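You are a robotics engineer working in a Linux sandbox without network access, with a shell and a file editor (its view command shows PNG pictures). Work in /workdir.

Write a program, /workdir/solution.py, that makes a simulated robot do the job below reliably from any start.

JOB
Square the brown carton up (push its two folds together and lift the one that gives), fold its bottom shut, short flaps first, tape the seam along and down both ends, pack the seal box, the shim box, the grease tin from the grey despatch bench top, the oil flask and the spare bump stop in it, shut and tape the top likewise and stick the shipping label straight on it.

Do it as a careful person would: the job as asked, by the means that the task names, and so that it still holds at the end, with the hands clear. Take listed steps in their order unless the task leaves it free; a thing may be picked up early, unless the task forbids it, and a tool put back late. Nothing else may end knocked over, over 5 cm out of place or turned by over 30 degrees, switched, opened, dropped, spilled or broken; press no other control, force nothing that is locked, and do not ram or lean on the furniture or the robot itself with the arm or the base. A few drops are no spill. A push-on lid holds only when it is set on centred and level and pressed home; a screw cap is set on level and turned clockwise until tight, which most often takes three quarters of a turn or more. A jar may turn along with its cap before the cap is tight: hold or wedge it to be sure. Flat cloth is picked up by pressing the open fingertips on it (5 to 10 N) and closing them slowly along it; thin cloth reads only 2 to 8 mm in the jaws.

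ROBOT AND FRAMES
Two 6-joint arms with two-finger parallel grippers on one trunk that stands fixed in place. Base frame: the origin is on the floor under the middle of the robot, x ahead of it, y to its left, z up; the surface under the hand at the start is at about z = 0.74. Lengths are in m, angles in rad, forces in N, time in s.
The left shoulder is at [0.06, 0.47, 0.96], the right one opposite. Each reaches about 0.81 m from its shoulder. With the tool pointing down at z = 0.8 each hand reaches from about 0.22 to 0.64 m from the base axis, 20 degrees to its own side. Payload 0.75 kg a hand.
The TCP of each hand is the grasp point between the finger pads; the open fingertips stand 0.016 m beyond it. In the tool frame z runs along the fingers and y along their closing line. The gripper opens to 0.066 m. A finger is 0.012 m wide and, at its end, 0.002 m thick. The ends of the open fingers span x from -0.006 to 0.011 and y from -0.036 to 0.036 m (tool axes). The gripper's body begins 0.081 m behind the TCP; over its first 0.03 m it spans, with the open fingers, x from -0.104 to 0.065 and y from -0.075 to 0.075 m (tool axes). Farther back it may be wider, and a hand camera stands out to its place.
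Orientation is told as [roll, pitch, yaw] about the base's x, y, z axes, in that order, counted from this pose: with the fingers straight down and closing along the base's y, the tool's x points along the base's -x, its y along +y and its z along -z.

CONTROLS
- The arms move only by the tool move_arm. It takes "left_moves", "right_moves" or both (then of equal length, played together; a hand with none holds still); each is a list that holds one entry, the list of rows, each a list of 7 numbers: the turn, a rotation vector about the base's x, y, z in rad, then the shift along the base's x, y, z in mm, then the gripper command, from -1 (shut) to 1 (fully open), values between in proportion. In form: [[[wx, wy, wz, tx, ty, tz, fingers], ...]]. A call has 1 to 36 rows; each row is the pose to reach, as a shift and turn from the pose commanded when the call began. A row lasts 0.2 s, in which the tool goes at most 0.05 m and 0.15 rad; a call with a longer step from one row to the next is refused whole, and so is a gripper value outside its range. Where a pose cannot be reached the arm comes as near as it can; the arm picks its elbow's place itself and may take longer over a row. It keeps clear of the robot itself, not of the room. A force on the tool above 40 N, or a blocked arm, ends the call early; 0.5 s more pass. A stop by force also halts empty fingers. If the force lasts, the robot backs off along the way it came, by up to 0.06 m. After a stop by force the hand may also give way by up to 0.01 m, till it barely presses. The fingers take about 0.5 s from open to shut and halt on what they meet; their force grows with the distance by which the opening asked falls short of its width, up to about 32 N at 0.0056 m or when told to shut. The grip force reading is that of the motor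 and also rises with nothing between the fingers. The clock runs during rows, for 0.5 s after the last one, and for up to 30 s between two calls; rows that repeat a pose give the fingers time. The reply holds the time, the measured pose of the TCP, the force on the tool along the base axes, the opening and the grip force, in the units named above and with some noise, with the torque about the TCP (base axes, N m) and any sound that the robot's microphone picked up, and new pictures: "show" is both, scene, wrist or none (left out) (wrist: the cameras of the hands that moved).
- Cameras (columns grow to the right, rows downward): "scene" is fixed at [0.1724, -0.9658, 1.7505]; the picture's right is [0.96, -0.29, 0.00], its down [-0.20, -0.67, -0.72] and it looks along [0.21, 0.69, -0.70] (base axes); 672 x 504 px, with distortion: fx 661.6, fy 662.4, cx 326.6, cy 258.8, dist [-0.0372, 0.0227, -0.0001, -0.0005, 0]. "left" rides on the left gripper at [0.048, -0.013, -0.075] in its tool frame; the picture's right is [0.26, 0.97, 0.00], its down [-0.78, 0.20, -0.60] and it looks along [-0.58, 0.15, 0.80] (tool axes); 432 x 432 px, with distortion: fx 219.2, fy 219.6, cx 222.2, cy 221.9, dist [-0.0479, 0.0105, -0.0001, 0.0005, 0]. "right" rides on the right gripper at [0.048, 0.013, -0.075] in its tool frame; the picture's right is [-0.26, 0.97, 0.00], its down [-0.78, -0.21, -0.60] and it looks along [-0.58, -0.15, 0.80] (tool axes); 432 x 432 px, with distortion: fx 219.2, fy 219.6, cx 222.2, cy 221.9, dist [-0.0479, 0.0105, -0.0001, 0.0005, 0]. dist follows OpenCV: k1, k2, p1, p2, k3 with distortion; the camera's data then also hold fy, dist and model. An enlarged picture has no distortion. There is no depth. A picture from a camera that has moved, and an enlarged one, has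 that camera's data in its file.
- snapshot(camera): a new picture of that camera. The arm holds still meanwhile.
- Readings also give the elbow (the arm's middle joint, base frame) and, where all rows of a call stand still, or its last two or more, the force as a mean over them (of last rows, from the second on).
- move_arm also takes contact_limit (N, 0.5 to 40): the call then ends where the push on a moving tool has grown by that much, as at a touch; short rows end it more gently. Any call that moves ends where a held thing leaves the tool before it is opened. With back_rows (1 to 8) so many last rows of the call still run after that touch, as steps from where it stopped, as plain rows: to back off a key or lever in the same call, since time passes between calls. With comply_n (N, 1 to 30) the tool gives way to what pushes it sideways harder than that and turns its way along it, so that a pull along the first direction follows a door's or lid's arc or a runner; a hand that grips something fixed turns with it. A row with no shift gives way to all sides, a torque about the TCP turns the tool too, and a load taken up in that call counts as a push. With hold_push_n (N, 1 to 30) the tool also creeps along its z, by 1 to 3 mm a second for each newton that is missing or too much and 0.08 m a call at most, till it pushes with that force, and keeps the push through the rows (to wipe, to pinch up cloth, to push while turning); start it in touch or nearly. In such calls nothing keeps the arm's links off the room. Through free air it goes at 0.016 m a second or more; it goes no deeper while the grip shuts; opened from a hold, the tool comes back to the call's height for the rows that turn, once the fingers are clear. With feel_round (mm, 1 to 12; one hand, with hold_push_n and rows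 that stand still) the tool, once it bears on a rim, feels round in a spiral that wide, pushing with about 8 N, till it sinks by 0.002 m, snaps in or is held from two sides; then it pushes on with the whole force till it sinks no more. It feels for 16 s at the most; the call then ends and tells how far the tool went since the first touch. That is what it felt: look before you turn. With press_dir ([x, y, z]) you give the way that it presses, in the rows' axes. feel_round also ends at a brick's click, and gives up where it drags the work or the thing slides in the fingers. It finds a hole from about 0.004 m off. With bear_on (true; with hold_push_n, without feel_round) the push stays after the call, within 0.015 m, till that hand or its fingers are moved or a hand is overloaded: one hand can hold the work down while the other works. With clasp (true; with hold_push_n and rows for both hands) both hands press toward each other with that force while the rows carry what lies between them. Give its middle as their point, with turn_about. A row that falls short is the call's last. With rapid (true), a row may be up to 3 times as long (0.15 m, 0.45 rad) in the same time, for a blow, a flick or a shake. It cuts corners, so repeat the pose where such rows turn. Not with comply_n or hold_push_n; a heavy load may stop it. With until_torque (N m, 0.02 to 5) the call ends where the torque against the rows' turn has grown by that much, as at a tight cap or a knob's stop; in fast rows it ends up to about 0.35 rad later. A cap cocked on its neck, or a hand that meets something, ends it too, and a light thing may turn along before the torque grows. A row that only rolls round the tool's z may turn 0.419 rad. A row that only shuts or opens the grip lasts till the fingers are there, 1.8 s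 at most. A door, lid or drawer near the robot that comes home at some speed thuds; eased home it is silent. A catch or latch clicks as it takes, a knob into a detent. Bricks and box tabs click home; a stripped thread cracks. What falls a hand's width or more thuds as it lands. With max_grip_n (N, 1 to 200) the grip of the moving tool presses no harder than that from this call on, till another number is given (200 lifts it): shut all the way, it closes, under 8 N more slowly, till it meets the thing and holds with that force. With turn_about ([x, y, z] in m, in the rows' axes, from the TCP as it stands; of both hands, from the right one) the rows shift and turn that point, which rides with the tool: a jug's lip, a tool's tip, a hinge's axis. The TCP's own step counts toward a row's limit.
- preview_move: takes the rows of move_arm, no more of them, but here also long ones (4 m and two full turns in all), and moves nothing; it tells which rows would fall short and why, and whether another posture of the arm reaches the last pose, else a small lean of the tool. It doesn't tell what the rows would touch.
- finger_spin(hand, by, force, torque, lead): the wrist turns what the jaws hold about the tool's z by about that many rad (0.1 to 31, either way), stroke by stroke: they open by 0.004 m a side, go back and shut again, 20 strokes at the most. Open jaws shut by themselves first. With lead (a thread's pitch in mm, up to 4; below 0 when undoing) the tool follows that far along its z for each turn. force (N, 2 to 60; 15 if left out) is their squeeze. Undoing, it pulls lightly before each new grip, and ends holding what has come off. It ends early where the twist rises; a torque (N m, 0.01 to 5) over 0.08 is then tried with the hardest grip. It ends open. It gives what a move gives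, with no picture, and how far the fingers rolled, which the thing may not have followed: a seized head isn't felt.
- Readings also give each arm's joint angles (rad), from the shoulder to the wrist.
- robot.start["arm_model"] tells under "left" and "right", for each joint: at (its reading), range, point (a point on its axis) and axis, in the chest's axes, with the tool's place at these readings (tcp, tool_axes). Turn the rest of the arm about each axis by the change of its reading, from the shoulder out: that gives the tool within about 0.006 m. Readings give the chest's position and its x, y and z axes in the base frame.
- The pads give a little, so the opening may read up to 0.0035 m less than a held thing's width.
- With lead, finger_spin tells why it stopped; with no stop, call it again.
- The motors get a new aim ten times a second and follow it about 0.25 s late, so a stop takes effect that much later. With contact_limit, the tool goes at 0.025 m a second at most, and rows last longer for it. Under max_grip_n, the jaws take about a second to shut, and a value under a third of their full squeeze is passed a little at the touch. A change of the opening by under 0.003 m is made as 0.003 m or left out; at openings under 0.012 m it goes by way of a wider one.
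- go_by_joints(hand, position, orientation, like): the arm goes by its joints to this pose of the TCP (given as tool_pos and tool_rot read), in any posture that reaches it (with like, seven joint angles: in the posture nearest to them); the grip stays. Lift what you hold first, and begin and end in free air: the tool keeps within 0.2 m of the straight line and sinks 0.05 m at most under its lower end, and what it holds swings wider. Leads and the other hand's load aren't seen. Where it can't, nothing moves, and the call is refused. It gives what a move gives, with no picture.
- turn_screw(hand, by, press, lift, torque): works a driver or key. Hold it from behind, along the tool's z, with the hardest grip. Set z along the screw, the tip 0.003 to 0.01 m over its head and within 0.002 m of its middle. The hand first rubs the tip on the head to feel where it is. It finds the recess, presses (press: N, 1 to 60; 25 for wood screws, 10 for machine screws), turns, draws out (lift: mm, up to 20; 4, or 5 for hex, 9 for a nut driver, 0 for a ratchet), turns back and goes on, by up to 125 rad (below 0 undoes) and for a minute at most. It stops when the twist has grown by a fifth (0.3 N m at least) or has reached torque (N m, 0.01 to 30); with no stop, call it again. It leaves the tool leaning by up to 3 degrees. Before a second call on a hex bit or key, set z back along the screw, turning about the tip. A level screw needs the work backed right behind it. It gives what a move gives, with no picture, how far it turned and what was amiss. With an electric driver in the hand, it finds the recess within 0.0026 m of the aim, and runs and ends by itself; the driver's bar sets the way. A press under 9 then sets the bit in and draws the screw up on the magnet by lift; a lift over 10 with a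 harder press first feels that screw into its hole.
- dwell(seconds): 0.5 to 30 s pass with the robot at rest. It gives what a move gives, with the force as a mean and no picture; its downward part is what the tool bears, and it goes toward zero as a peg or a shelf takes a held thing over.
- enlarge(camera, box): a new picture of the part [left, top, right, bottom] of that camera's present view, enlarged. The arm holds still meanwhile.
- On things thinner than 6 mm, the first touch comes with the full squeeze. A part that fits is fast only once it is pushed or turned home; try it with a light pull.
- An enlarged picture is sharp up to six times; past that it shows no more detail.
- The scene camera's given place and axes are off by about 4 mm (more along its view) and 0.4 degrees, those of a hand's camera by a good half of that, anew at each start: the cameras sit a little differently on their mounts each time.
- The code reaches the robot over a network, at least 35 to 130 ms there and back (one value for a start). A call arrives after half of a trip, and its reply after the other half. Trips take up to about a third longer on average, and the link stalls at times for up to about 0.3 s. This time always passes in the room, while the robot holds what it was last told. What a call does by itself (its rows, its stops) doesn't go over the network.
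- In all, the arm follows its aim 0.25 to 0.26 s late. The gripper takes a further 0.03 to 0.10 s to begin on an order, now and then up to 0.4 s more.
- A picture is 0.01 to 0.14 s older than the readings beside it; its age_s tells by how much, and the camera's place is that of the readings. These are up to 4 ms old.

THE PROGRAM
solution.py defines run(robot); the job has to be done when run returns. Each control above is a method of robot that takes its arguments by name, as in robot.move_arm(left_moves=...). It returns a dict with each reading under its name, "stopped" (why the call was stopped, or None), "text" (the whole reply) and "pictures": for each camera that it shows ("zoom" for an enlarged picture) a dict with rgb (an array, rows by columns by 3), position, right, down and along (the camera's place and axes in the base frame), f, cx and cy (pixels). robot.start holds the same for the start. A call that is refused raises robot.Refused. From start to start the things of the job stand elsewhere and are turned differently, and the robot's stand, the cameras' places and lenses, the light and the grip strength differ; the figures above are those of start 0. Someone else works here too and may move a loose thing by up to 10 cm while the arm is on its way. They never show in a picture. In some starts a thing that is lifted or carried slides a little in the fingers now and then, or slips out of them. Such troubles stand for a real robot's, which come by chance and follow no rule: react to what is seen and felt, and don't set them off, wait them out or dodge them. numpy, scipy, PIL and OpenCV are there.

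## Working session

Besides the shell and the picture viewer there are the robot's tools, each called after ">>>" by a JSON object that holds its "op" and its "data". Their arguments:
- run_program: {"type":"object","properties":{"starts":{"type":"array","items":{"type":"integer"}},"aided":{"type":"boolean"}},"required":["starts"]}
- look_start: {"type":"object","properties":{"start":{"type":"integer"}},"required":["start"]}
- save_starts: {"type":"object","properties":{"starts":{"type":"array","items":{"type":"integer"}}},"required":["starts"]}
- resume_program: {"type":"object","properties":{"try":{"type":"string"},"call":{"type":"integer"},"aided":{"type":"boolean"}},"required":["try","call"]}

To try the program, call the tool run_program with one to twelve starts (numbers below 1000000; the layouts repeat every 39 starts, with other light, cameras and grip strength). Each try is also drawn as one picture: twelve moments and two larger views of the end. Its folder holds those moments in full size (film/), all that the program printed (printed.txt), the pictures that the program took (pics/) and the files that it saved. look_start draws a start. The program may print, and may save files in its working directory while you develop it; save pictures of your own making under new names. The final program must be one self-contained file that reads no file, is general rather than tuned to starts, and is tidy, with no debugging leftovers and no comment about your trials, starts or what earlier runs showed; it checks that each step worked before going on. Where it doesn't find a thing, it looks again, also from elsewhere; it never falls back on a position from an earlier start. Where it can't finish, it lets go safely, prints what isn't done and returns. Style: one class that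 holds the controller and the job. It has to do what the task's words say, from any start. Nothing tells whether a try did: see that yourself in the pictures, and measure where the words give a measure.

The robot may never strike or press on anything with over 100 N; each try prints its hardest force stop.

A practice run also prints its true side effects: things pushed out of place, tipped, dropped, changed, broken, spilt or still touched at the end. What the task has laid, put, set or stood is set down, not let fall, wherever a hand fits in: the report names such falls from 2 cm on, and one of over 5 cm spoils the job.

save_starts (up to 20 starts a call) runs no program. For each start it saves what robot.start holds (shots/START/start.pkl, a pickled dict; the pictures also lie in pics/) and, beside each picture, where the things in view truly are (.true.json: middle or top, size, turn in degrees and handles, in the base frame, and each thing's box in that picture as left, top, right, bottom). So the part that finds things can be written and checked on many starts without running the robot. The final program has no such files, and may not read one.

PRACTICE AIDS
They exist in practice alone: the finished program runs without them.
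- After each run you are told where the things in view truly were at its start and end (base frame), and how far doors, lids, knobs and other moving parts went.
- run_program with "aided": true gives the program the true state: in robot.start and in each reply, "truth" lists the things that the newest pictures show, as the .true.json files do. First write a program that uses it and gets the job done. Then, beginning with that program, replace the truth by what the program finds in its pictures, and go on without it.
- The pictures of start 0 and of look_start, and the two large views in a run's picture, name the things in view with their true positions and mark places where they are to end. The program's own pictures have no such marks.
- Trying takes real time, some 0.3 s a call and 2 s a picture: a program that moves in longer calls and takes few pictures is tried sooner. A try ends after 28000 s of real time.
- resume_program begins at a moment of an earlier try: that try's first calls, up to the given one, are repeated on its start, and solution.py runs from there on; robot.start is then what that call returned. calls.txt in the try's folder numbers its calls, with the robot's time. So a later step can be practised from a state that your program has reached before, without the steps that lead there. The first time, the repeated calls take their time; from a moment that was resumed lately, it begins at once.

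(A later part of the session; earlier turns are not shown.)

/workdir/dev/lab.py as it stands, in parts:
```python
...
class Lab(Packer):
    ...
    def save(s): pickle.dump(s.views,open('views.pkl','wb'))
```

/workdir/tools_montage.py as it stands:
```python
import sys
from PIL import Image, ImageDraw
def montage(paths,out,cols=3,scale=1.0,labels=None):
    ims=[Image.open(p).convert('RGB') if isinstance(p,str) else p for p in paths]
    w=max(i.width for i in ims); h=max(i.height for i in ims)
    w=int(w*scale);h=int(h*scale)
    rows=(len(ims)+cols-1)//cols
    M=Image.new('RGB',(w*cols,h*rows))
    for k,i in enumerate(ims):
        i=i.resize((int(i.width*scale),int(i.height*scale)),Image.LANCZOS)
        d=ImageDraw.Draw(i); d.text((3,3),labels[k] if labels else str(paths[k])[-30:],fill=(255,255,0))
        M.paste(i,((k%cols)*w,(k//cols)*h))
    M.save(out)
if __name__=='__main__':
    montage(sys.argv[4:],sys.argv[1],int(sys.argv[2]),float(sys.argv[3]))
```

```bash
cd /workdir; cat dev/lab.py dev/g.py dev/f11.py dev/f7.py mk.sh res.sh
```

```text
"""dev wrapper round src/*: logging, truth, checkpoints"""
import glob,pickle,os,sys,json,time
for _f in sorted(glob.glob('/workdir/src/*.py')):
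    if os.path.basename(_f)[0] in 'ab': exec(compile(open(_f).read(),_f,'exec'))
_fs=[f for f in sorted(glob.glob('/workdir/src/*.py')) if os.path.basename(f)[0] not in 'abz']
open('/workdir/tmp/_cls.py','w').write(''.join(open(f).read() for f in _fs)); exec(compile(open('/workdir/tmp/_cls.py').read(),'/workdir/tmp/_cls.py','exec'))
np.set_printoptions(precision=3,suppress=True,linewidth=200)
WALLS=('front','right','back','left')
class Lab(Packer):
    def __init__(s,robot,start=None,resume=None):
        s.robot=robot; s.out=open('log.txt','w'); s.views=[]
        if resume:
            s.__dict__.update(pickle.load(open(glob.glob(f'/workdir/runs/{resume[0]}*/ck_{resume[1]}.pkl')[0],'rb'))); s.state.update(robot.start); return
        super().__init__(robot); s.n=0; s.truth={}; s.true_flaps=np.zeros(8); s.take(robot.start)
        if start is not None: s.errors=pickle.load(open('/workdir/dev/cal.pkl','rb'))[start]; s.goal={h:s.tool(h) for h in SIDE}
    def p(s,*a): print(f'[{s.n} {s.state.get("time_s"):.0f}]',*a,file=s.out,flush=True)
    def take(s,r):
        for t in r.get('truth',[]) or []: s.truth[t['name'].replace('brown carton ','').replace('brown ','')]=t
    def call(s,name,**k):
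        r=super().call(name,**k); s.n+=1; s.take(r)
        ex=[l[:200] for l in r['text'].split('\n') if not l.startswith(('time_s','left_','right_','chest','left joints','right joints','taken','stops so')) and name!='enlarge']
        if ex: s.p('text',ex); s.heard=getattr(s,'heard','')+str(ex)
        if name=='move_arm' and not r['stopped'] and 'hold_push_n' not in k:
            with open('lag.txt','a') as f:
                for h in SIDE: q=s.joints(h); print(SIDE[h],*q,*joints_for(h,s.command[h],q)[0],*r[h+'_force'],*r[h+'_ft_torque'],file=f)
        return r
    def picture(s,camera,box=None):
        v=super().picture(camera,box); v['n']=s.n; v['truth']=dict(s.truth); s.views.append(v); return v
    def st(s,*a,hands=SIDE):
        s.p(*a,*[f"{h[0].upper()} {s.tool(h)[:3,3]} e{((s.tool(h)-s.goal[h])[:3,3]*1e3).round(0)} F{np.round(s.state[h+'_force']).astype(int)} o{s.state[h+'_opening']:.4f}" for h in hands])
    def true_carton(s):
        """frame with z to the bottom flaps, corner angle, flaps (bottom, top)"""
        T=s.truth; th=[T[w]['now'] if w!='back wall' else 180-T[w]['now'] for w in('left wall','right wall','back wall') if w in T]; th=np.mean(th)*DEG if th else np.pi/2
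        names=['carton','right wall','back wall','left wall']+[f'{w} {e} flap' for e in('bottom','top') for w in WALLS]
        for k,n in enumerate(names[4:]):
            if n in T: s.true_flaps[k]=T[n]['now']*DEG
        M=carton_panels(np.eye(4),th,s.true_flaps)[0]; K=[k for k,n in enumerate(names) if n in T]
        if len(K)<3: return None,th,s.true_flaps
        A=M[K]; B=np.array([T[names[k]]['centre'] for k in K]); R=Rotation.align_vectors(B-B.mean(0),A-A.mean(0))[0].as_matrix()
        return pose(B.mean(0)-R@A.mean(0),R),th,s.true_flaps.copy()
    def look(s,tag='',cams=('scene',)):
        s.truth={}
        for c in cams: s.picture(c)
        C,th,f=s.true_carton(); T=s.truth; fl=' '.join(e[0]+'['+' '.join(f"{T[f'{w} {e} flap']['now']:.0f}" if f'{w} {e} flap' in T else '?' for w in WALLS)+']' for e in('bottom','top'))
        s.p(tag,*(() if C is None else ('C',C[:3,3],'x',C[:3,0].round(2),'z',C[:3,2].round(2))),f'th{th/DEG:.0f}',fl,*[k for k in T if 'tape' in k and 'gun' not in k]); return C,th,f
    def ck(s,name):
        s.call('dwell',seconds=0.5); d={k:v for k,v in s.__dict__.items() if k not in('robot','out','views')}; d['state']={k:v for k,v in s.state.items() if k!='pictures'}
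        pickle.dump(d,open(f'ck_{name}.pkl','wb')); s.p('CK',name,s.n); print('CK',name,s.n)
    def save(s): pickle.dump(s.views,open('views.pkl','wb'))
from lab import *
ROLLER=np.array([.1415,-.05,.029])
HEAD=-38*DEG
class G(Lab):
    def dry(s): return 'Fake' in str(s.robot)
    def upright(s,tag='',guess=None):
        C,th,f=s.look(tag)
        if C is None or s.dry(): return guess
        x=unit(C[:3,0]*[1,1,0]); x*=np.sign(x@heading(HEAD)); return pose(C[:3,3],axes(Z,x))
    def fold_frame(s,F):
        c=s.truth.get('carton')
        if c: R=rot(Z*c['yaw']*DEG); F=pose(np.r_[c['centre'][:2],TABLE]-R[:,0]*.12,R)
        return F
    def square(s,F):
        def stop(x,z,e): return F@tip_pose([x-.006*np.sin(e),0,z+.006*np.cos(e)],slope(X,e),X)
        def poke(x,z,e=47*DEG): return F@tip_pose([LENGTH+WIDTH+x+.006*np.sin(e),0,z+.006*np.cos(e)],slope(-X,e),-Z)
        def hook(corner,push=0.,lift=0.):
            dip=68*DEG; R=axes(slope(-X,dip),-Y)
            top=np.array([LENGTH+WIDTH*np.cos(corner)-0.066/np.sin(dip)-push,0,2*CARD+WIDTH*np.sin(corner)+lift])
            return F@pose(top+0.033*np.array([np.sin(dip),0,-np.cos(dip)]),R)@pose(-FINGERTIP)
        e0,e1=73*DEG,51*DEG
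        s.swing(left=stop(-.012,.08,e0),right=poke(.012,.08))
        s.move(left=stop(-.012,.008,e0),right=poke(.012,.008),free=SIDE); s.settle(*SIDE)
        s.move(left=stop(-.012,0,e0),right=poke(.012,.0015),speed=.015); s.st('down')
        s.move(left=stop(.010,-.001,e0),right=poke(-.012,.0015),speed=.03); s.st('push'); s.look()
        for t in(6,12,20,30,45,60,75):
            t*=DEG; push=np.interp(t/DEG,[0,12,30,50],[.014,.022,.022,.008]); e=np.interp(t/DEG,[30,70],[e0,e1])
            s.move(left=stop(.008,-.001,e),right=poke(WIDTH*(np.cos(t)-1)-push,WIDTH*np.sin(t)-.002),speed=.05); s.st(); s.look(f'{t/DEG:.0f}')
        s.move(left=stop(.002,0,e1),right=[poke(WIDTH*(np.cos(t)-1),WIDTH*np.sin(t)) for t in np.array([65,55,45,35,25])*DEG][-1],speed=.1)
        s.move(right=shifted(s.goal['right'],F[:3,:3]@[.04,0,.02]),speed=.1,free=['right']); C,th,f=s.look('released'); th=max(th,15*DEG)
        s.move(right=shifted(s.goal['right'],Z*.07),free=['right']); s.swing(right=hook(th,-.02,.06))
        s.move(right=[hook(th,-.02,0),hook(th,.004,0)],speed=.08); s.st('hooked'); s.look()
        def arc(a,b,n=8):
            return [hook(t*DEG,np.interp(t,[70,95,137],[.006,.004,0]),np.interp(t,[30,70,88,137],[.003,0,-.012,-.012])) for t in np.linspace(a,b,n)[1:]]
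        s.move(right=arc(th/DEG,92),speed=.08); s.st(); s.look('92')
        s.move(left=[stop(-.02,.008,e1),stop(-.07,.08,e1),stop(-.14,.18,e1)],free=['left']); s.st(); s.look('alone')
        s.move(right=arc(92,137),speed=.06,rest=4); s.st(); s.look('137')
        s.move(right=[hook(t*DEG,.0,np.interp(t,[90,137],[.012,-.004])) for t in np.linspace(137,90,8)[1:]],speed=.08)
        s.move(right=shifted(s.goal['right'],[0,-.05,.06]),free=['right']); return s.look('free')[0]
    def clasp(s,hold,way,force=3,tag=''):
        """hold(hand,carton pose,gap); way: the carton's poses"""
        o=dict(hold_push_n=force,clasp=True)
        s.swing(**{h:leaned(h,shifted(hold(h,way[0],.04),Z*.08)) for h in SIDE}); s.move(**{h:hold(h,way[0],.012) for h in SIDE},free=SIDE)
        s.move(**{h:hold(h,way[0],-.002) for h in SIDE},speed=.04,rest=0); s.move(**{h:s.goal[h] for h in SIDE},rest=6,options=o); s.st('clasp')
        s.move(**{h:[hold(h,P,-.002) for P in way[1:-1]] for h in SIDE},speed=.1,spin=.5,rest=0,options=o); s.st(); s.look(tag)
        s.move(**{h:hold(h,way[-1],-.002) for h in SIDE},speed=.03,options=o); s.st(); s.look('down')
        s.move(**{h:hold(h,way[-1],.025) for h in SIDE},speed=.08,free=SIDE); s.st()
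        s.move(**{h:leaned(h,shifted(hold(h,way[-1],.04),Z*.12)) for h in SIDE},free=SIDE); return s.upright(tag,way[-1])
    def stand(s,C):
        mid=C[:3,3]; long=unit(C[:3,0]*[1,1,0]); P0=pose(mid,axes(-np.cross(Z,long),long)); up=P0[:3,:3].T@Z
        def hold(h,P,gap): return P@tip_pose(-SIDE[h]*X*(LENGTH/2+CARD+gap)+up*.028+Z*.02,SIDE[h]*X,Z)
        def at(a,extra=0):
            P=turned(P0,-long*a,mid); P[2,3]=TABLE+(WIDTH/2+CARD)*np.cos(a)+(CREASE[0]+FLAP[0])*np.sin(a)+extra; return P
        return s.clasp(hold,[P0]+[at(a*DEG,.02) for a in(0,15,30,45,60,75,90)]+[at(90*DEG,-.001)],tag='stood')
    def carry(s,K,place,tilt=56*DEG):
        def hold(h,P,gap): return P@tip_pose(-SIDE[h]*X*(LENGTH/2+CARD+gap+.006*np.sin(tilt))+Z*.025,slope(SIDE[h]*X,tilt),-Z)
        return s.clasp(hold,[K]+[shifted(blend(K,place,k),Z*.015) for k in np.linspace(0,1,7)]+[shifted(place,-Z*.001)],tag='carried')
    def on_flap(s,K,side,angle,r,lean,along=0.,press=0.):
        """tips on the outer face of upper flap side (0..3), finger line along its crease"""
        out=heading((side-1)*np.pi/2); short=side%2; z=-np.sin(lean)*out-np.cos(lean)*Z; x=-np.cos(lean)*out+np.sin(lean)*Z
        run,face=np.cos(angle)*Z-np.sin(angle)*out,np.cos(angle)*out+np.sin(angle)*Z
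        p=out*(LENGTH if short else WIDTH)/2+Z*CREASE[short]+r*run+face*(CARD+.006*abs(x@face)-press)+along*(Y if short else X)
        return p,z,x
    def short_flaps(s,K,top=155,begin=0):
        def at(h,a,press=0.):
            p,z,x=s.on_flap(K,2+SIDE[h],a*DEG,np.interp(a,[100,150],[.06,.068]),18*DEG,press=press); return K@tip_pose(p,z,x)
        if not begin: s.swing(**{h:leaned(h,shifted(at(h,0,-.025),Z*.06)) for h in SIDE})
        s.move(**{h:at(h,begin,-.012) for h in SIDE},free=SIDE)
        s.move(**{h:[at(h,t) for t in np.linspace(begin,top,16)] for h in SIDE},speed=.06,rest=20); s.st(); s.look(f'short {top}')
        s.move(**{h:[at(h,t) for t in np.linspace(top,70,8)] for h in SIDE},speed=.08)
        s.move(**{h:leaned(h,shifted(s.goal[h],Z*.11)) for h in SIDE},free=SIDE); return s.upright('shorts',K)
    def straddle(s,K,a,press=0.,along=-.015,lean=48):
        roll=rot(-X*np.interp(a,[0,55,90],[5,25,0])*DEG); p=s.on_flap(K,2,a*DEG,.054,0,along,press)[0]-.006*abs(np.cos(a*DEG))*np.array([0,np.cos(a*DEG),np.sin(a*DEG)])
        return K@pose(p+roll@(-.033*Y),roll@axes(slope(X,(90-lean)*DEG),-Z))@pose(-FINGERTIP)
    def long_flaps(s,K,step=10):
        def right(a,press=0.):
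            p,z,x=s.on_flap(K,0,a*DEG,.056,12*DEG,along=.015,press=press+.004*np.cos(a*DEG)); return K@tip_pose(p,rot(Y*25*DEG)@z,-X)
        s.swing(left=shifted(s.straddle(K,0,-.02),Z*.06),right=shifted(right(0,-.03),Z*.06),grip={'right':-1}); s.move(left=s.straddle(K,0,-.012),right=right(0,-.012),free=SIDE)
        for a in range(0,91,step):
            s.move(left=s.straddle(K,a,.004*(a>0)),right=right(a,.004*(a>0)),speed=.05,rest=2); s.st(); s.look(f'long {a}')
        s.move(left=s.straddle(K,90,.012),right=right(90,.005),speed=.03); s.st(); s.look()
        s.move(right=[s.back_off('right',.04),shifted(s.back_off('right',.12),Z*.02)],free=['right']); s.st(); return s.upright('held',K)
    def gun_true(s,guess):
        t=s.truth['red tape gun']; hb=np.array([.1535,.0625,.029])
        def res(x):
            G=nudged(guess,x); R=G[:3,:3]
            return np.r_[(apply(G,[0,0,.029])-t['centre'])*1e3,(apply(G,[-.094,-.0165,.029])-t['handles'][0])*1e3,np.degrees(np.arccos(np.clip(R[2,2],-1,1)))-t['tilt'],
              np.degrees(wrap(np.arctan2(R[1,0],R[0,0])-DEG*t['yaw']))*np.hypot(R[0,0],R[1,0]),(2*np.abs(R[2])@hb-np.diff(t['foot_top_z'])[0])*500,x[3:]]
        return nudged(guess,least_squares(res,np.zeros(6)).x)
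    def take_gun(s,G,b=40*DEG):
        s.home=G; s.grasp=pose([-.042,-.0165,.025],axes([np.sin(b),0,-np.cos(b)],X)); T=G@s.grasp
        s.swing(right=T@pose(-Z*.04)@np.eye(4)+np.outer([0,0,.1,0],[0,0,0,1]),grip={'right':.4}); s.move(right=T@pose(-Z*.03),free=['right']); s.move(right=T,speed=.05)
        s.move(grip={'right':-1},rest=5); s.st('grasp',hands=['right'])
        s.move(right=shifted(T,Z*.2),speed=.1,free=['right'])
    def gun_obs(s,tag='',update=False,r=.1):
        P=apply(s.tool('right')@inverse(s.grasp),ROLLER); p=s.robot.start['pictures']['scene'] if 'scene' in s.robot.start.get('pictures',{}) else None
        if not hasattr(s,'sc'): s.sc={k:v for k,v in s.picture('scene').items() if k not in('rgb','truth')}
        q=apply(inverse(camera_pose(s.sc)),P); u=q[:2]/q[2]*s.sc['f']+[s.sc['cx'],s.sc['cy']]; w=r/q[2]*s.sc['f']; u=np.clip(u,w,[672-w,504-w])
        s.picture('scene',np.r_[u-w,u+w])
        if 'red tape gun' in s.truth and not s.dry():
            G=s.gun_true(s.tool('right')@inverse(s.grasp)); g=inverse(G)@s.tool('right')
            s.st(tag,'roller',apply(inverse(s.K)@G,ROLLER),'slip',(difference(s.grasp,g)*[1e3,1e3,1e3,57,57,57]).round(0))
            if update: s.grasp=g
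        else: s.st(tag)
        s.p([(k,v) for k,v in s.truth.items() if 'tape' in k and 'gun' not in k]) if any('tape' in k and 'gun' not in k for k in s.truth) else 0
    def gun(s,K,x,z,gamma):
        """roller centre at (x,0,z) of the carton, the gun pointing gamma above its x"""
        R=axes(-Y,slope(X,-gamma*DEG)); return K@pose(np.array([x,0,z])-R@ROLLER,R)@s.grasp
    def side_hold(s,K,press,x=-.03,y=.064):
        return K@tip_pose([x,y,CREASE[0]+CARD+.003-press],slope(-Y,55*DEG),-Y)
    def tape(s,K):
        def at(x,z,g,fx=0,fz=0): return pressed('right',s.gun(K,x+fx*.001,z+fz*.0005,g),K[:3,:3]@[fx,0,fz],apply(inverse(s.grasp),ROLLER))
        def go(*A,speed=.05):
            s.heard=''; s.move(right=[at(*a) for a in A],speed=speed); r=apply(inverse(K)@s.tool('right')@inverse(s.grasp),ROLLER); s.gun_obs(f'{np.round(A[-1],3)} est {r}',r=.11); return r
        W,T=.1355,.0665
        s.move(left=s.straddle(K,90,.028),speed=.04); go((.14,0,-90))
        for f in np.arange(4,9,1.):
            go((W,0,-90,-f),speed=.025)
            if 'rip' in s.heard: break
        f+=1.5; go((W,0,-90,-f),(W,.04,-90,-f),(W-.003,T-.005,-88,-f*.8),(.10,T,-85,-1,-9),(.04,T,-80,-1,-9),speed=.04); s.look()
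        s.move(left=[s.straddle(K,90,-.012),shifted(s.straddle(K,90,-.04),-K[:3,0]*.02)],speed=.06,free=['left'])
        s.move(left=s.side_hold(K,-.025),free=['left']); s.move(left=s.side_hold(K,.024),speed=.05); s.look('side hold')
        top=go((-.03,T,-60,-1,-8),(-.08,T,-36,-1,-8),(-.10,T,-35,-1,-8))[2]
        for x in np.arange(-.12,-.16,-.005):
            r=go((x,T,-35,-1,-7),speed=.03)
            if r[2]<top-.01: break
        go((r[0],.038,-35,1.5),(r[0]+.003,.036,-35,f+1),speed=.03); go((r[0]+.003,0,-35,f+1),speed=.04)
        go((r[0]+.003,0,-56,f-2)); go((-.16,0.0,-56),(-.17,.1,-56)); s.rest_free(['right']); s.look()
    def gun_back(s):
        T=s.home@pose([-.042,-.0165,.025],axes([np.sin(42*DEG),0,-np.cos(42*DEG)],X))
        s.move(right=s.gun(s.K,-.05,.14,-70)); s.swing(right=shifted(T,Z*.2)); s.move(right=shifted(T,Z*.06),free=['right']); s.st(); s.move(right=T,speed=.04); s.gun_obs('set')
        s.move(grip={'right':.4},rest=4); s.move(right=[s.back_off('right',.025),shifted(s.back_off('right',.025),Z*.2)],free=['right']); s.look(); s.p(s.truth.get('red tape gun'))
    def view(s,hand,eye,target,up=Z):
        z=unit(np.array(target)-eye); C=pose(eye,np.c_[unit(np.cross(z,up)),np.cross(z,unit(np.cross(z,up))),z]); return C@inverse(s.mount[hand])
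from g import *
def run(robot):
    s=G(robot,resume=('035','gun')); K=s.K
    s.tape(K); s.ck('taped'); s.gun_back()
    s.move(left=s.back_off('left',.1),free=['left']); s.swing(left=s.view('left',apply(K,[-.24,.03,.13]),apply(K,[-.12,0,.03]),-Z)); s.look('',['left']); s.ck('back')
from g import *
def run(robot):
    s=G(robot,21); F=pose([0.37,0.055,TABLE],rot(-Z*np.pi/2))
    C=s.square(F); s.ck('squared')
    if s.dry(): C=pose([.37,-.06,.829],axes(-X,-Y))
    s.K=s.stand(C); s.ck('stood'); s.K=s.carry(s.K,pose([.345,-.095,TABLE+.136],rot(Z*HEAD))); s.ck('placed')
    s.K=s.short_flaps(s.K); s.ck('shorts')
    s.K=s.long_flaps(s.K); s.ck('longs')
    s.take_gun(pose([0.399,-0.498,0.74],rot(Z*5*DEG)))
    s.swing(right=s.gun(s.K,.17,.12,-85)); s.gun_obs('up',True); s.ck('gun')
    if s.dry():
        for a in((.14,0,-85),(.13,.07,-85),(0,.07,-60),(-.135,.07,-35),(-.137,0,-35),(-.137,-.02,-60)): s.move(right=s.gun(s.K,*a))
#!/bin/bash
printf "import sys\nsys.dont_write_bytecode=True\nsys.path.insert(0,'/workdir/dev')\nfrom $1 import run\n" > /workdir/solution.py
#!/bin/bash
# res.sh pattern start stop step cols scale
cd /workdir; R=$(ls -d runs/* | sort -V | tail -1); cut -c1-230 $R/log.txt | grep -v 'stops so far' | tail -${N:-60}; [ -n "$1" ] && python3 dev/m.py $(basename $R) "$@"; true
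```

```bash
cd /workdir; cut -c1-250 runs/042*/log.txt | head -30; echo; cut -c1-250 runs/041*/log.txt | head -24; cat dev/f12.py dev/body.py dev/dry.py; ls runs/042*/ runs/042*/pics | head -60
```

```text
[127 167] [  0.14   0.   -90.  ] est [ 0.139 -0.002  0.   ] roller [0.138 0.002 0.   ] slip [ 0. -0.  1. -4.  0.  0.] L [ 0.336 -0.084  0.944] e[ 2. -8. 30.] F[-2  6 17] o0.0661 R [ 0.5   -0.183  1.063] e[-2. -0.  0.] F[ 9  5 -4] o0.0217
[129 170] [  0.136   0.    -90.     -4.   ] est [0.132 0.001 0.001] roller [ 0.137  0.002 -0.   ] slip [-0. -0.  1. -1.  0. -2.] L [ 0.336 -0.084  0.944] e[ 2. -8. 30.] F[-1  4 16] o0.0661 R [ 0.493 -0.175  1.064] e[ 11. -16.   2.] F[14  2 -4] o0.022
[131 171] [  0.136   0.    -90.     -5.   ] est [0.128 0.002 0.001] roller [ 0.137  0.002 -0.   ] slip [ 0.  0.  1.  0.  0. -3.] L [ 0.336 -0.084  0.944] e[ 2. -8. 30.] F[-3  5 16] o0.0661 R [ 0.49  -0.172  1.064] e[ 13. -18.   2.] F[17  3 -2] o0.022
[133 172] [  0.136   0.    -90.     -6.   ] est [0.124 0.004 0.001] roller [ 0.136  0.003 -0.001] slip [-0.  1.  0. -0.  0. -4.] L [ 0.336 -0.084  0.944] e[ 2. -8. 30.] F[-3  4 17] o0.0661 R [ 0.489 -0.169  1.064] e[ 16. -20.   3.] F[16  1 -3] o0.022
[135 173] [  0.136   0.    -90.     -7.   ] est [0.117 0.005 0.001] roller [ 0.137  0.006 -0.002] slip [-1.  1.  1. -1.  0. -6.] L [ 0.336 -0.084  0.944] e[ 2. -8. 30.] F[ 0  5 16] o0.0661 R [ 0.485 -0.165  1.064] e[ 17. -21.   3.] F[12  0 -6] o0.023
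[137 174] [  0.136   0.    -90.     -8.   ] est [0.102 0.008 0.002] roller [ 0.123  0.008 -0.002] slip [-1.  1.  1. -1.  0. -7.] L [ 0.336 -0.084  0.944] e[ 2. -8. 30.] F[-2  3 18] o0.0661 R [ 0.478 -0.157  1.064] e[ 14. -17.   3.] F[15  3 -3] o0.023
[138 180] text ['heard: rip, rip']
[139 180] [  0.04    0.066 -80.     -1.     -9.   ] est [ 0.074 -0.006  0.06 ] roller [ 0.094 -0.006  0.06 ] slip [-2.  1.  1. -2.  1. -6.] L [ 0.337 -0.084  0.944] e[ 3. -9. 30.] F[-1  2 16] o0.0661 R [ 0.408 -0.12   1.125] e[ 19. -18.  13.] F[11  1
[140 180]  C [ 0.33  -0.066  0.875] x [ 0.82 -0.58  0.01] z [-0.    0.01  1.  ] th89 b[90 90 90 90] t[0 -0 ? ?]
[144 188] side hold C [ 0.323 -0.061  0.875] x [ 0.82 -0.57  0.  ] z [-0.    0.01  1.  ] th90 b[90 90 90 90] t[0 -0 ? ?]
[145 195] text ['heard: rip, rip, rip, rip']
[146 195] [ -0.1     0.066 -35.     -1.     -8.   ] est [-0.109 -0.001  0.058] roller [-0.101 -0.003  0.066] slip [-0.  1.  1. -2.  1. -4.] L [ 0.376 -0.01   0.942] e[ 1. -0. 21.] F[-4 10 22] o0.0661 R [0.162 0.054 1.071] e[ 1. -0. 11.] F[  3 -14  -2
[147 196] text ['heard: rip']
[148 196] [ -0.12    0.066 -35.     -1.     -7.   ] est [-0.13  -0.     0.058] roller [-0.121 -0.003  0.066] slip [-1.  0.  1. -2.  1. -4.] L [ 0.376 -0.01   0.942] e[ 1. -0. 21.] F[-3 10 20] o0.0661 R [0.146 0.066 1.071] e[ 1.  0. 10.] F[  2 -10  -1
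[149 197] text ['heard: rip']
[150 197] [ -0.125   0.066 -35.     -1.     -7.   ] est [-0.134 -0.001  0.058] roller [-0.127 -0.003  0.065] slip [-1.  1.  0. -2.  1. -4.] L [ 0.376 -0.01   0.942] e[ 1. -0. 21.] F[-4 10 20] o0.0661 R [0.142 0.069 1.071] e[1. 0. 9.] F[  3 -14  -3] o
[152 198] [ -0.13    0.066 -35.     -1.     -7.   ] est [-0.14  -0.001  0.058] roller [-0.132 -0.003  0.065] slip [-1.  1.  0. -2.  1. -4.] L [ 0.376 -0.01   0.942] e[ 1. -0. 21.] F[-4  9 20] o0.0661 R [0.137 0.072 1.071] e[1. 0. 9.] F[  3 -15  -2] o
[154 200] [ -0.135   0.066 -35.     -1.     -7.   ] est [-0.145 -0.     0.058] roller [-0.137 -0.003  0.065] slip [-1.  1.  1. -2.  1. -4.] L [ 0.376 -0.01   0.942] e[ 1. -0. 21.] F[-5 10 20] o0.0661 R [0.133 0.075 1.071] e[ 1.  1. 10.] F[  4 -16  -4
[156 200] [ -0.14    0.066 -35.     -1.     -7.   ] est [-0.149 -0.     0.058] roller [-0.141 -0.004  0.065] slip [-1.  1.  0. -2.  1. -4.] L [ 0.376 -0.01   0.942] e[ 1. -0. 21.] F[-3 10 20] o0.0661 R [0.13  0.078 1.071] e[ 1.  0. 10.] F[  3 -16  -4
[157 202] text ['heard: rip']
[158 202] [ -0.145   0.066 -35.     -1.     -7.   ] est [-0.154 -0.     0.058] roller [-0.146 -0.002  0.065] slip [-0.  1.  1. -2.  1. -3.] L [ 0.376 -0.01   0.942] e[ 1. -0. 21.] F[-5  9 21] o0.0661 R [0.126 0.081 1.071] e[ 2.  0. 10.] F[  4 -16  -3
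[160 203] [ -0.15    0.066 -35.     -1.     -7.   ] est [-0.159 -0.     0.058] roller [-0.151 -0.002  0.065] slip [-1.  1.  0. -2.  1. -4.] L [ 0.376 -0.01   0.942] e[ 1. -0. 21.] F[-4  9 20] o0.0661 R [0.121 0.084 1.071] e[1. 1. 9.] F[  4 -16  -3] o
[162 204] [ -0.155   0.066 -35.     -1.     -7.   ] est [-0.165 -0.     0.058] roller [-0.156 -0.003  0.065] slip [-1.  1.  0. -2.  1. -4.] L [ 0.376 -0.01   0.942] e[ 2. -0. 21.] F[-4 10 20] o0.0661 R [0.117 0.087 1.071] e[ 2.  0. 10.] F[  6 -17  -4
[164 205] [ -0.16    0.066 -35.     -1.     -7.   ] est [-0.179 -0.001  0.051] roller [-0.178 -0.004  0.049] slip [-1.  1.  1. -2.  1. -0.] L [ 0.376 -0.01   0.942] e[ 2. -0. 21.] F[-3  9 21] o0.0661 R [0.108 0.091 1.067] e[-4.  2.  6.] F[  4 -16  -8
[165 208] text ['heard: rip']
[166 208] [ -0.176   0.036 -35.     10.5  ] est [-0.155  0.007  0.042] roller [-0.172  0.005  0.024] slip [-2. -0.  0. -5.  2.  7.] L [ 0.38  -0.013  0.942] e[ 5. -3. 22.] F[-2  3 16] o0.0655 R [0.126 0.092 1.049] e[-49.  12.   2.] F[-12  18  -5] o0.
[167 210] text ['heard: rip']
[168 210] [ -0.176   0.    -35.     10.5  ] est [-0.153  0.006  0.006] roller [-0.171  0.002 -0.013] slip [-3. -1. -0. -7.  3.  8.] L [ 0.38  -0.013  0.942] e[ 5. -3. 22.] F[-1  2 17] o0.0655 R [0.127 0.09  1.014] e[-47.  10.   4.] F[-9  4  0] o0.023
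[169 212] text ['heard: snap']
[170 212] [ -0.176   0.    -56.      7.5  ] est [-0.154  0.007  0.014] roller [-0.179  0.003 -0.   ] slip [-3. -0. -0. -7.  3.  8.] L [ 0.38  -0.013  0.942] e[ 6. -3. 22.] F[-2  2 17] o0.0655 R [0.167 0.06  1.059] e[-34.  11.   9.] F[-8 21  1] o0.024

[127 167] [  0.14   0.   -90.  ] est [ 0.14  -0.001  0.   ] roller [0.139 0.001 0.001] slip [ 0.  0.  1. -3.  0.  0.] L [ 0.336 -0.084  0.944] e[ 2. -8. 30.] F[-4  5 17] o0.0661 R [ 0.5   -0.183  1.063] e[-2. -0.  1.] F[14  6 -2] o0.0217
[129 170] [  0.108   0.    -90.   ] est [ 0.135 -0.005  0.001] roller [ 0.138 -0.005  0.001] slip [ 0.  0.  0.  2.  0. -1.] L [ 0.336 -0.084  0.944] e[ 2. -8. 30.] F[-2  4 17] o0.0661 R [ 0.486 -0.177  1.065] e[ 10. -13.   3.] F[16  4 -2] o0.0220
[130 171] text ['heard: rip']
[131 171] [  0.102   0.    -90.   ] est [ 0.133 -0.005  0.001] roller [ 0.138 -0.005  0.001] slip [ 0.  0.  1. -1.  0. -1.] L [ 0.336 -0.084  0.944] e[ 2. -8. 30.] F[-1  4 17] o0.0661 R [ 0.482 -0.175  1.066] e[ 11. -15.   3.] F[16  3 -1] o0.0220
[132 176] text ['heard: rip, rip, rip']
[133 176] [  0.04   0.05 -80.  ] est [0.045 0.006 0.065] roller [0.046 0.007 0.065] slip [ 0.  0.  1. -2.  0. -1.] L [ 0.336 -0.084  0.944] e[ 2. -8. 30.] F[-2  4 17] o0.0661 R [ 0.395 -0.107  1.131] e[ 1. -1. 15.] F[8 6 5] o0.0217
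[134 176]  C [ 0.356 -0.088  0.875] x [ 0.82 -0.58  0.  ] z [-0.  0.  1.] th89 b[90 90 90 90] t[0 -0 ? ?]
[138 184] side hold C [ 0.354 -0.091  0.875] x [ 0.82 -0.58  0.  ] z [-0.  0.  1.] th89 b[90 90 90 90] t[2 -0 ? ?]
[139 191] text ['heard: rip, rip, rip, rip, rip']
[140 191] [ -0.11    0.042 -35.   ] est [-0.102  0.004  0.062] roller [-0.1    0.003  0.065] slip [ 1.  0.  1. -2.  1. -1.] L [ 0.375 -0.014  0.942] e[-0. -4. 17.] F[ 0  3 19] o0.0661 R [0.163 0.058 1.065] e[ 1. -0. 13.] F[  3 -13   0] o0.0220
[142 193] [ -0.135   0.042 -35.   ] est [-0.138  0.001  0.047] roller [-0.139  0.001  0.047] slip [ 1.  0.  1. -2.  1. -0.] L [ 0.375 -0.014  0.942] e[-0. -4. 18.] F[ 0  3 18] o0.0661 R [0.136 0.074 1.056] e[-5.  1.  3.] F[  3 -15  -6] o0.0217
[144 194] [ -0.114   0.034 -35.   ] est [-0.13   0.001  0.034] roller [-0.134 -0.     0.031] slip [ 0. -0.  1. -2.  1.  1.] L [ 0.375 -0.014  0.942] e[-0. -4. 17.] F[-1  1 16] o0.0661 R [0.143 0.065 1.046] e[-15.   4.   2.] F[-7 20 -5] o0.0220
[146 196] [ -0.114   0.    -35.   ] est [-0.13   0.001  0.002] roller [-0.133  0.    -0.001] slip [ 0.  0.  1. -2.  1.  1.] L [ 0.375 -0.015  0.942] e[-0. -5. 17.] F[-1  2 18] o0.0661 R [0.144 0.065 1.014] e[-14.   4.   4.] F[-3  3  1] o0.0220
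[147 198] text ['heard: snap']
[148 198] [ -0.118   0.    -56.   ] est [-0.134  0.     0.   ] roller [-0.137 -0.001 -0.001] slip [-0. -0.  1. -2.  1.  1.] L [ 0.375 -0.015  0.942] e[-0. -5. 17.] F[-2  2 17] o0.0661 R [0.189 0.035 1.051] e[-13.   5.   1.] F[-3 16 -3] o0.0220
[150 202] [ -0.18   0.1  -56.  ] est [-0.181  0.001  0.104] roller [-0.185 -0.     0.102] slip [-1.  0.  0. -2.  1.  1.] L [ 0.375 -0.015  0.942] e[-0. -5. 17.] F[-2  4 17] o0.0661 R [0.148 0.067 1.153] e[-3.  1.  3.] F[  2 -15 -11] o0.0220
[151 202]  C [ 0.355 -0.092  0.875] x [ 0.82 -0.58  0.  ] z [0. 0. 1.] th89 b[90 90 90 90] t[2 ? ? ?]
[152 204] CK taped 152
[155 215] L [ 0.375 -0.015  0.942] e[-0. -5. 17.] F[-1  3 17] o0.0661 R [ 0.36  -0.519  0.827] e[ 1. -1.  2.] F[2 0 1] o0.0220
[157 217] set roller [ 0.412 -0.252 -0.107] slip [ 1. -2.  3. -2.  7.  1.] L [ 0.375 -0.015  0.942] e[ 0. -5. 17.] F[-2  4 16] o0.0661 R [ 0.358 -0.517  0.767] e[-0.  1.  2.] F[-4  1  5] o0.0217
[159 220] text ["right hand out of reach, approached as far as the arm can: row 2 (row 2: the arm would meet the robot's body; short by 0.005 m and 0.0 rad)"]
[160 220]  C [ 0.355 -0.092  0.875] x [ 0.82 -0.58  0.  ] z [-0.  0.  1.] th89 b[90 90 90 90] t[2 -0 ? ?]
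[160 220] {'name': 'red tape gun', 'centre': [0.4, -0.496, 0.769], 'size': [0.307, 0.125, 0.058], 'yaw': 6.0, 'tilt': 0, 'foot_top_z': [0.74, 0.798], 'handles': [[0.309, -0.523, 0.769]]}
[163 226]  C [ 0.358 -0.083  0.875] x [ 0.81 -0.58 -0.  ] z [-0. -0.  1.] th89 b[90 ? 90 90] t[? ? 1 3]
from g import *
def run(robot):
    s=G(robot,resume=('037','half')); K=s.K
    def go(*A):
        for a in A:
            s.move(right=s.gun(K,*a),speed=.04); s.gun_obs(str(np.round(a,3)),r=.06)
    go((-.04,.055,-62)); go(*np.linspace((-.04,.055,-62),(-.115,.055,-40),10)[1:])
from lab import *
from scipy.spatial import cKDTree
def box(lo,hi,d=.008):
    g=[np.linspace(a,b,max(2,int((b-a)/d)+1)) for a,b in zip(lo,hi)]; return np.stack(np.meshgrid(*g),-1).reshape(-1,3)
def hand_points(o=.066):
    P=[box([-.018,-.075,-.095],[.018,.075,-.07]),box([.04,-.025,-.092],[.065,.025,-.068]),box([-.115,-.021,-.135],[-.04,.021,-.092]),box([-.04,-.027,-.14],[.015,.027,-.07]),box([-.028,-.028,-.23],[.028,.028,-.14])]
    for z in np.arange(-.07,.017,.006):
        w=np.interp(z,[-.042,.016],[.025,.006]); t=np.interp(z,[-.04,.016],[.026,.002])
        for s in(1,-1): P.append(box([.0025-w,0,z],[.0025+w,t,z])[::1]*[1,s,1]+[0,s*o/2,0])
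    return np.vstack(P)
def gun_points():
    P=[box([-.153,-.027,.011],[-.025,-.006,.047]),box([-.03,-.04,0],[.14,.0,.004])]
    for c,r,z in(((.036,.010),.0525,(.005,.053)),((.1415,-.05),.012,(.003,.055))):
        P+= [np.array([[c[0]+r*np.cos(a),c[1]+r*np.sin(a),h] for a in np.arange(0,6.28,.008/r) for h in np.linspace(*z,7)])]
    return np.vstack(P)
def gap(A,B): d,i=cKDTree(A).query(B); k=d.argmin(); return d[k],B[k]
"""dry run: python3 dry.py eN [run ck | start]  - kinematics only"""
import sys,glob,importlib; sys.dont_write_bytecode=True
from mot import *
import lab
class Fake:
    class Refused(Exception): pass
    def __init__(s,r,truth=()):
        s.start=r; s.r={k:v for k,v in r.items() if k!='pictures'}; s.truth=list(truth); s.pic=pickle.load(open('/workdir/shots/21/start.pkl','rb'))['pictures']
        s.q={h:np.delete(r[h+'_joint angles'],2) for h in SIDE}; s.cmd={h:fk(h,s.q[h]) for h in SIDE}
    def out(s,**k):
        for h in SIDE:
            T=fk(h,s.q[h]); s.r[h+'_tool_pos']=T[:3,3]; s.r[h+'_tool_rot']=to_rpy(T); s.r[h+'_joint angles']=np.insert(s.q[h],2,0)
        return dict(s.r,stopped=None,text='taken',truth=s.truth,**k)
    def move_arm(s,**k):
        for h in SIDE:
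            if h+'_moves' in k:
                rows=np.array(k[h+'_moves'][0]); assert len(rows)<=36; T0=s.cmd[h]; P=T0
                for r in rows:
                    T=pose(T0[:3,3]+r[3:6]/1e3,rot(r[:3])@T0[:3,:3]); q,m=lab.joints_for(h,T,s.q[h])
                    if m<0 or np.abs(q-s.q[h]).max()>.7: print('DRY',h,'margin',round(m,2),q,T[:3,3])
                    if np.linalg.norm((T-P)[:3,3])>.05 or np.linalg.norm(rvec(T[:3,:3]@P[:3,:3].T))>.15: print('DRY step too long')
                    s.q[h]=q; P=T
                s.cmd[h]=T; s.r['time_s']=round(s.r['time_s']+(len(rows)*.2+.6)/sum(x.endswith('moves') for x in k),1)
        return s.out()
    def dwell(s,seconds): return s.out()
    def snapshot(s,camera): return s.out(pictures={camera:s.pic[camera]})
    def enlarge(s,camera,box): return s.out(pictures={'zoom':s.pic[camera]})
if __name__=='__main__':
    os.chdir('/workdir/tmp')
    if len(sys.argv)>3:
        d=pickle.load(open(glob.glob(f'/workdir/runs/{sys.argv[2]}*/ck_{sys.argv[3]}.pkl')[0],'rb')); f=Fake(d['state'],d['truth'].values()); f.cmd=dict(d['command'])
    else: f=Fake(pickle.load(open(f'/workdir/shots/{sys.argv[2]}/start.pkl','rb')),json.load(open(f'/workdir/shots/{sys.argv[2]}/pics/000_scene.true.json'))['things'])
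    try: importlib.import_module(sys.argv[1]).run(f); print("dry ok",f.r["time_s"])
    except lab.Trouble as e:
        import traceback; print("Trouble",e,[(x.name,x.lineno) for x in traceback.extract_tb(e.__traceback__)[1:-2]])
runs/042_start21/:
calls.txt
ck_back.pkl
ck_taped.pkl
film
film.png
lag.txt
log.txt
pics
printed.txt
solution.py

runs/042_start21/pics:
158_zoom.json
158_zoom.png
160_zoom.json
160_zoom.png
162_zoom.json
162_zoom.png
164_zoom.json
164_zoom.png
167_zoom.json
167_zoom.png
169_zoom.json
169_zoom.png
171_zoom.json
171_zoom.png
172_scene.json
172_scene.png
176_scene.json
176_scene.png
178_zoom.json
178_zoom.png
180_zoom.json
180_zoom.png
182_zoom.json
182_zoom.png
185_zoom.json
185_zoom.png
187_zoom.json
187_zoom.png
189_zoom.json
189_zoom.png
191_zoom.json
191_zoom.png
193_zoom.json
193_zoom.png
195_zoom.json
195_zoom.png
197_zoom.json
197_zoom.png
199_zoom.json
199_zoom.png
202_zoom.json
202_zoom.png
204_zoom.json
204_zoom.png
206_zoom.json
206_zoom.png
207_scene.json
```

```bash
cd /workdir; ls runs/042*/pics | tail -22; cat dev/m.py; python3 dev/m.py 042_start21 '*.png' 18 30 1 4 0.6 ; ls runs/042*/film
```

```text
193_zoom.json
193_zoom.png
195_zoom.json
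195_zoom.png
197_zoom.json
197_zoom.png
199_zoom.json
199_zoom.png
202_zoom.json
202_zoom.png
204_zoom.json
204_zoom.png
206_zoom.json
206_zoom.png
207_scene.json
207_scene.png
214_zoom.json
214_zoom.png
217_scene.json
217_scene.png
220_left.json
220_left.png
import sys,glob,os
sys.path.insert(0,'/workdir')
from tools_montage import montage
# usage: m.py run pattern start stop step cols scale
run=sys.argv[1]; fs=sorted(glob.glob(f'/workdir/runs/{run}*/pics/*{sys.argv[2]}*.png'))
a,b,st,cols=map(int,sys.argv[3:7]); fs=fs[a:b:st]
montage(fs,'/workdir/tmp/m1.png',cols,float(sys.argv[7]),[os.path.basename(f)[:-4] for f in fs])
00_164s.png
01_173s.png
02_180s.png
03_180s.png
04_188s.png
05_198s.png
06_210s.png
07_216s.png
08_228s.png
09_228s.png
10_235s.png
11_242s.pngTraceback (most recent call last):
  File "/workdir/dev/m.py", line 7, in <module>
    montage(fs,'/workdir/tmp/m1.png',cols,float(sys.argv[7]),[os.path.basename(f)[:-4] for f in fs])
    ~~~~~~~^^^^^^^^^^^^^^^^^^^^^^^^^^^^^^^^^^^^^^^^^^^^^^^^^^^^^^^^^^^^^^^^^^^^^^^^^^^^^^^^^^^^^^^^^
  File "/workdir/tools_montage.py", line 5, in montage
    w=max(i.width for i in ims); h=max(i.height for i in ims)
ValueError: max() iterable argument is empty
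```

View /workdir/runs/042_start21/film.png

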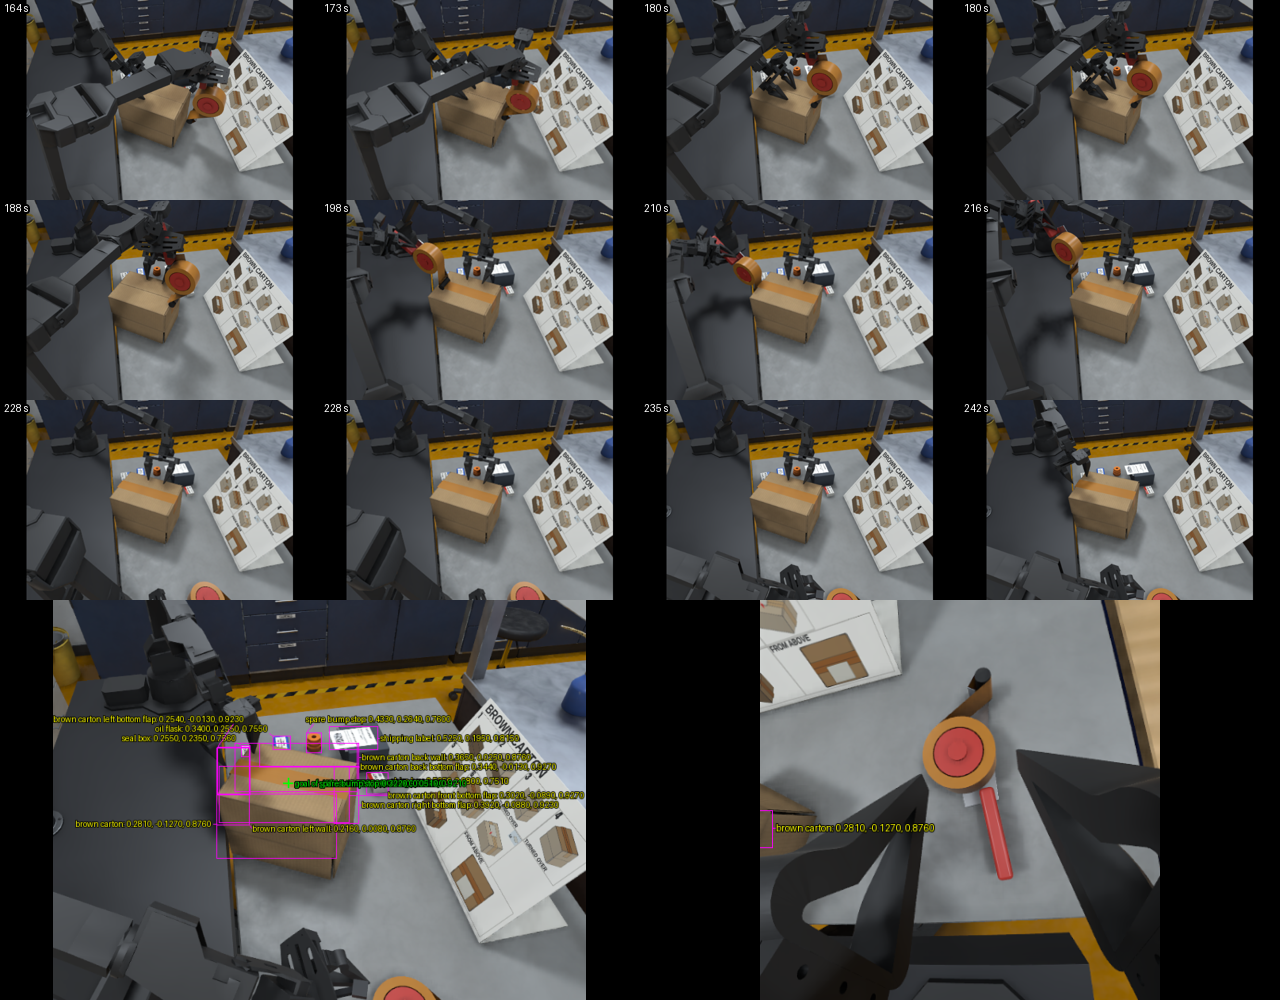

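```bash
cd /workdir; python3 -c "
from PIL import Image
import glob
ims=[]
for r in('041','042'):
    f=sorted(glob.glob(f'runs/{r}*/pics/*scene.png'))[-1]; print(f)
    ims.append(Image.open(f).crop((330,170,450,380)).resize((480,840),Image.LANCZOS))
m=Image.new('RGB',(960,840)); [m.paste(i,(480*k,0)) for k,i in enumerate(ims)]; m.save('tmp/m1.png')"
```

```text
runs/041_start21/pics/194_scene.png
runs/042_start21/pics/217_scene.png
```

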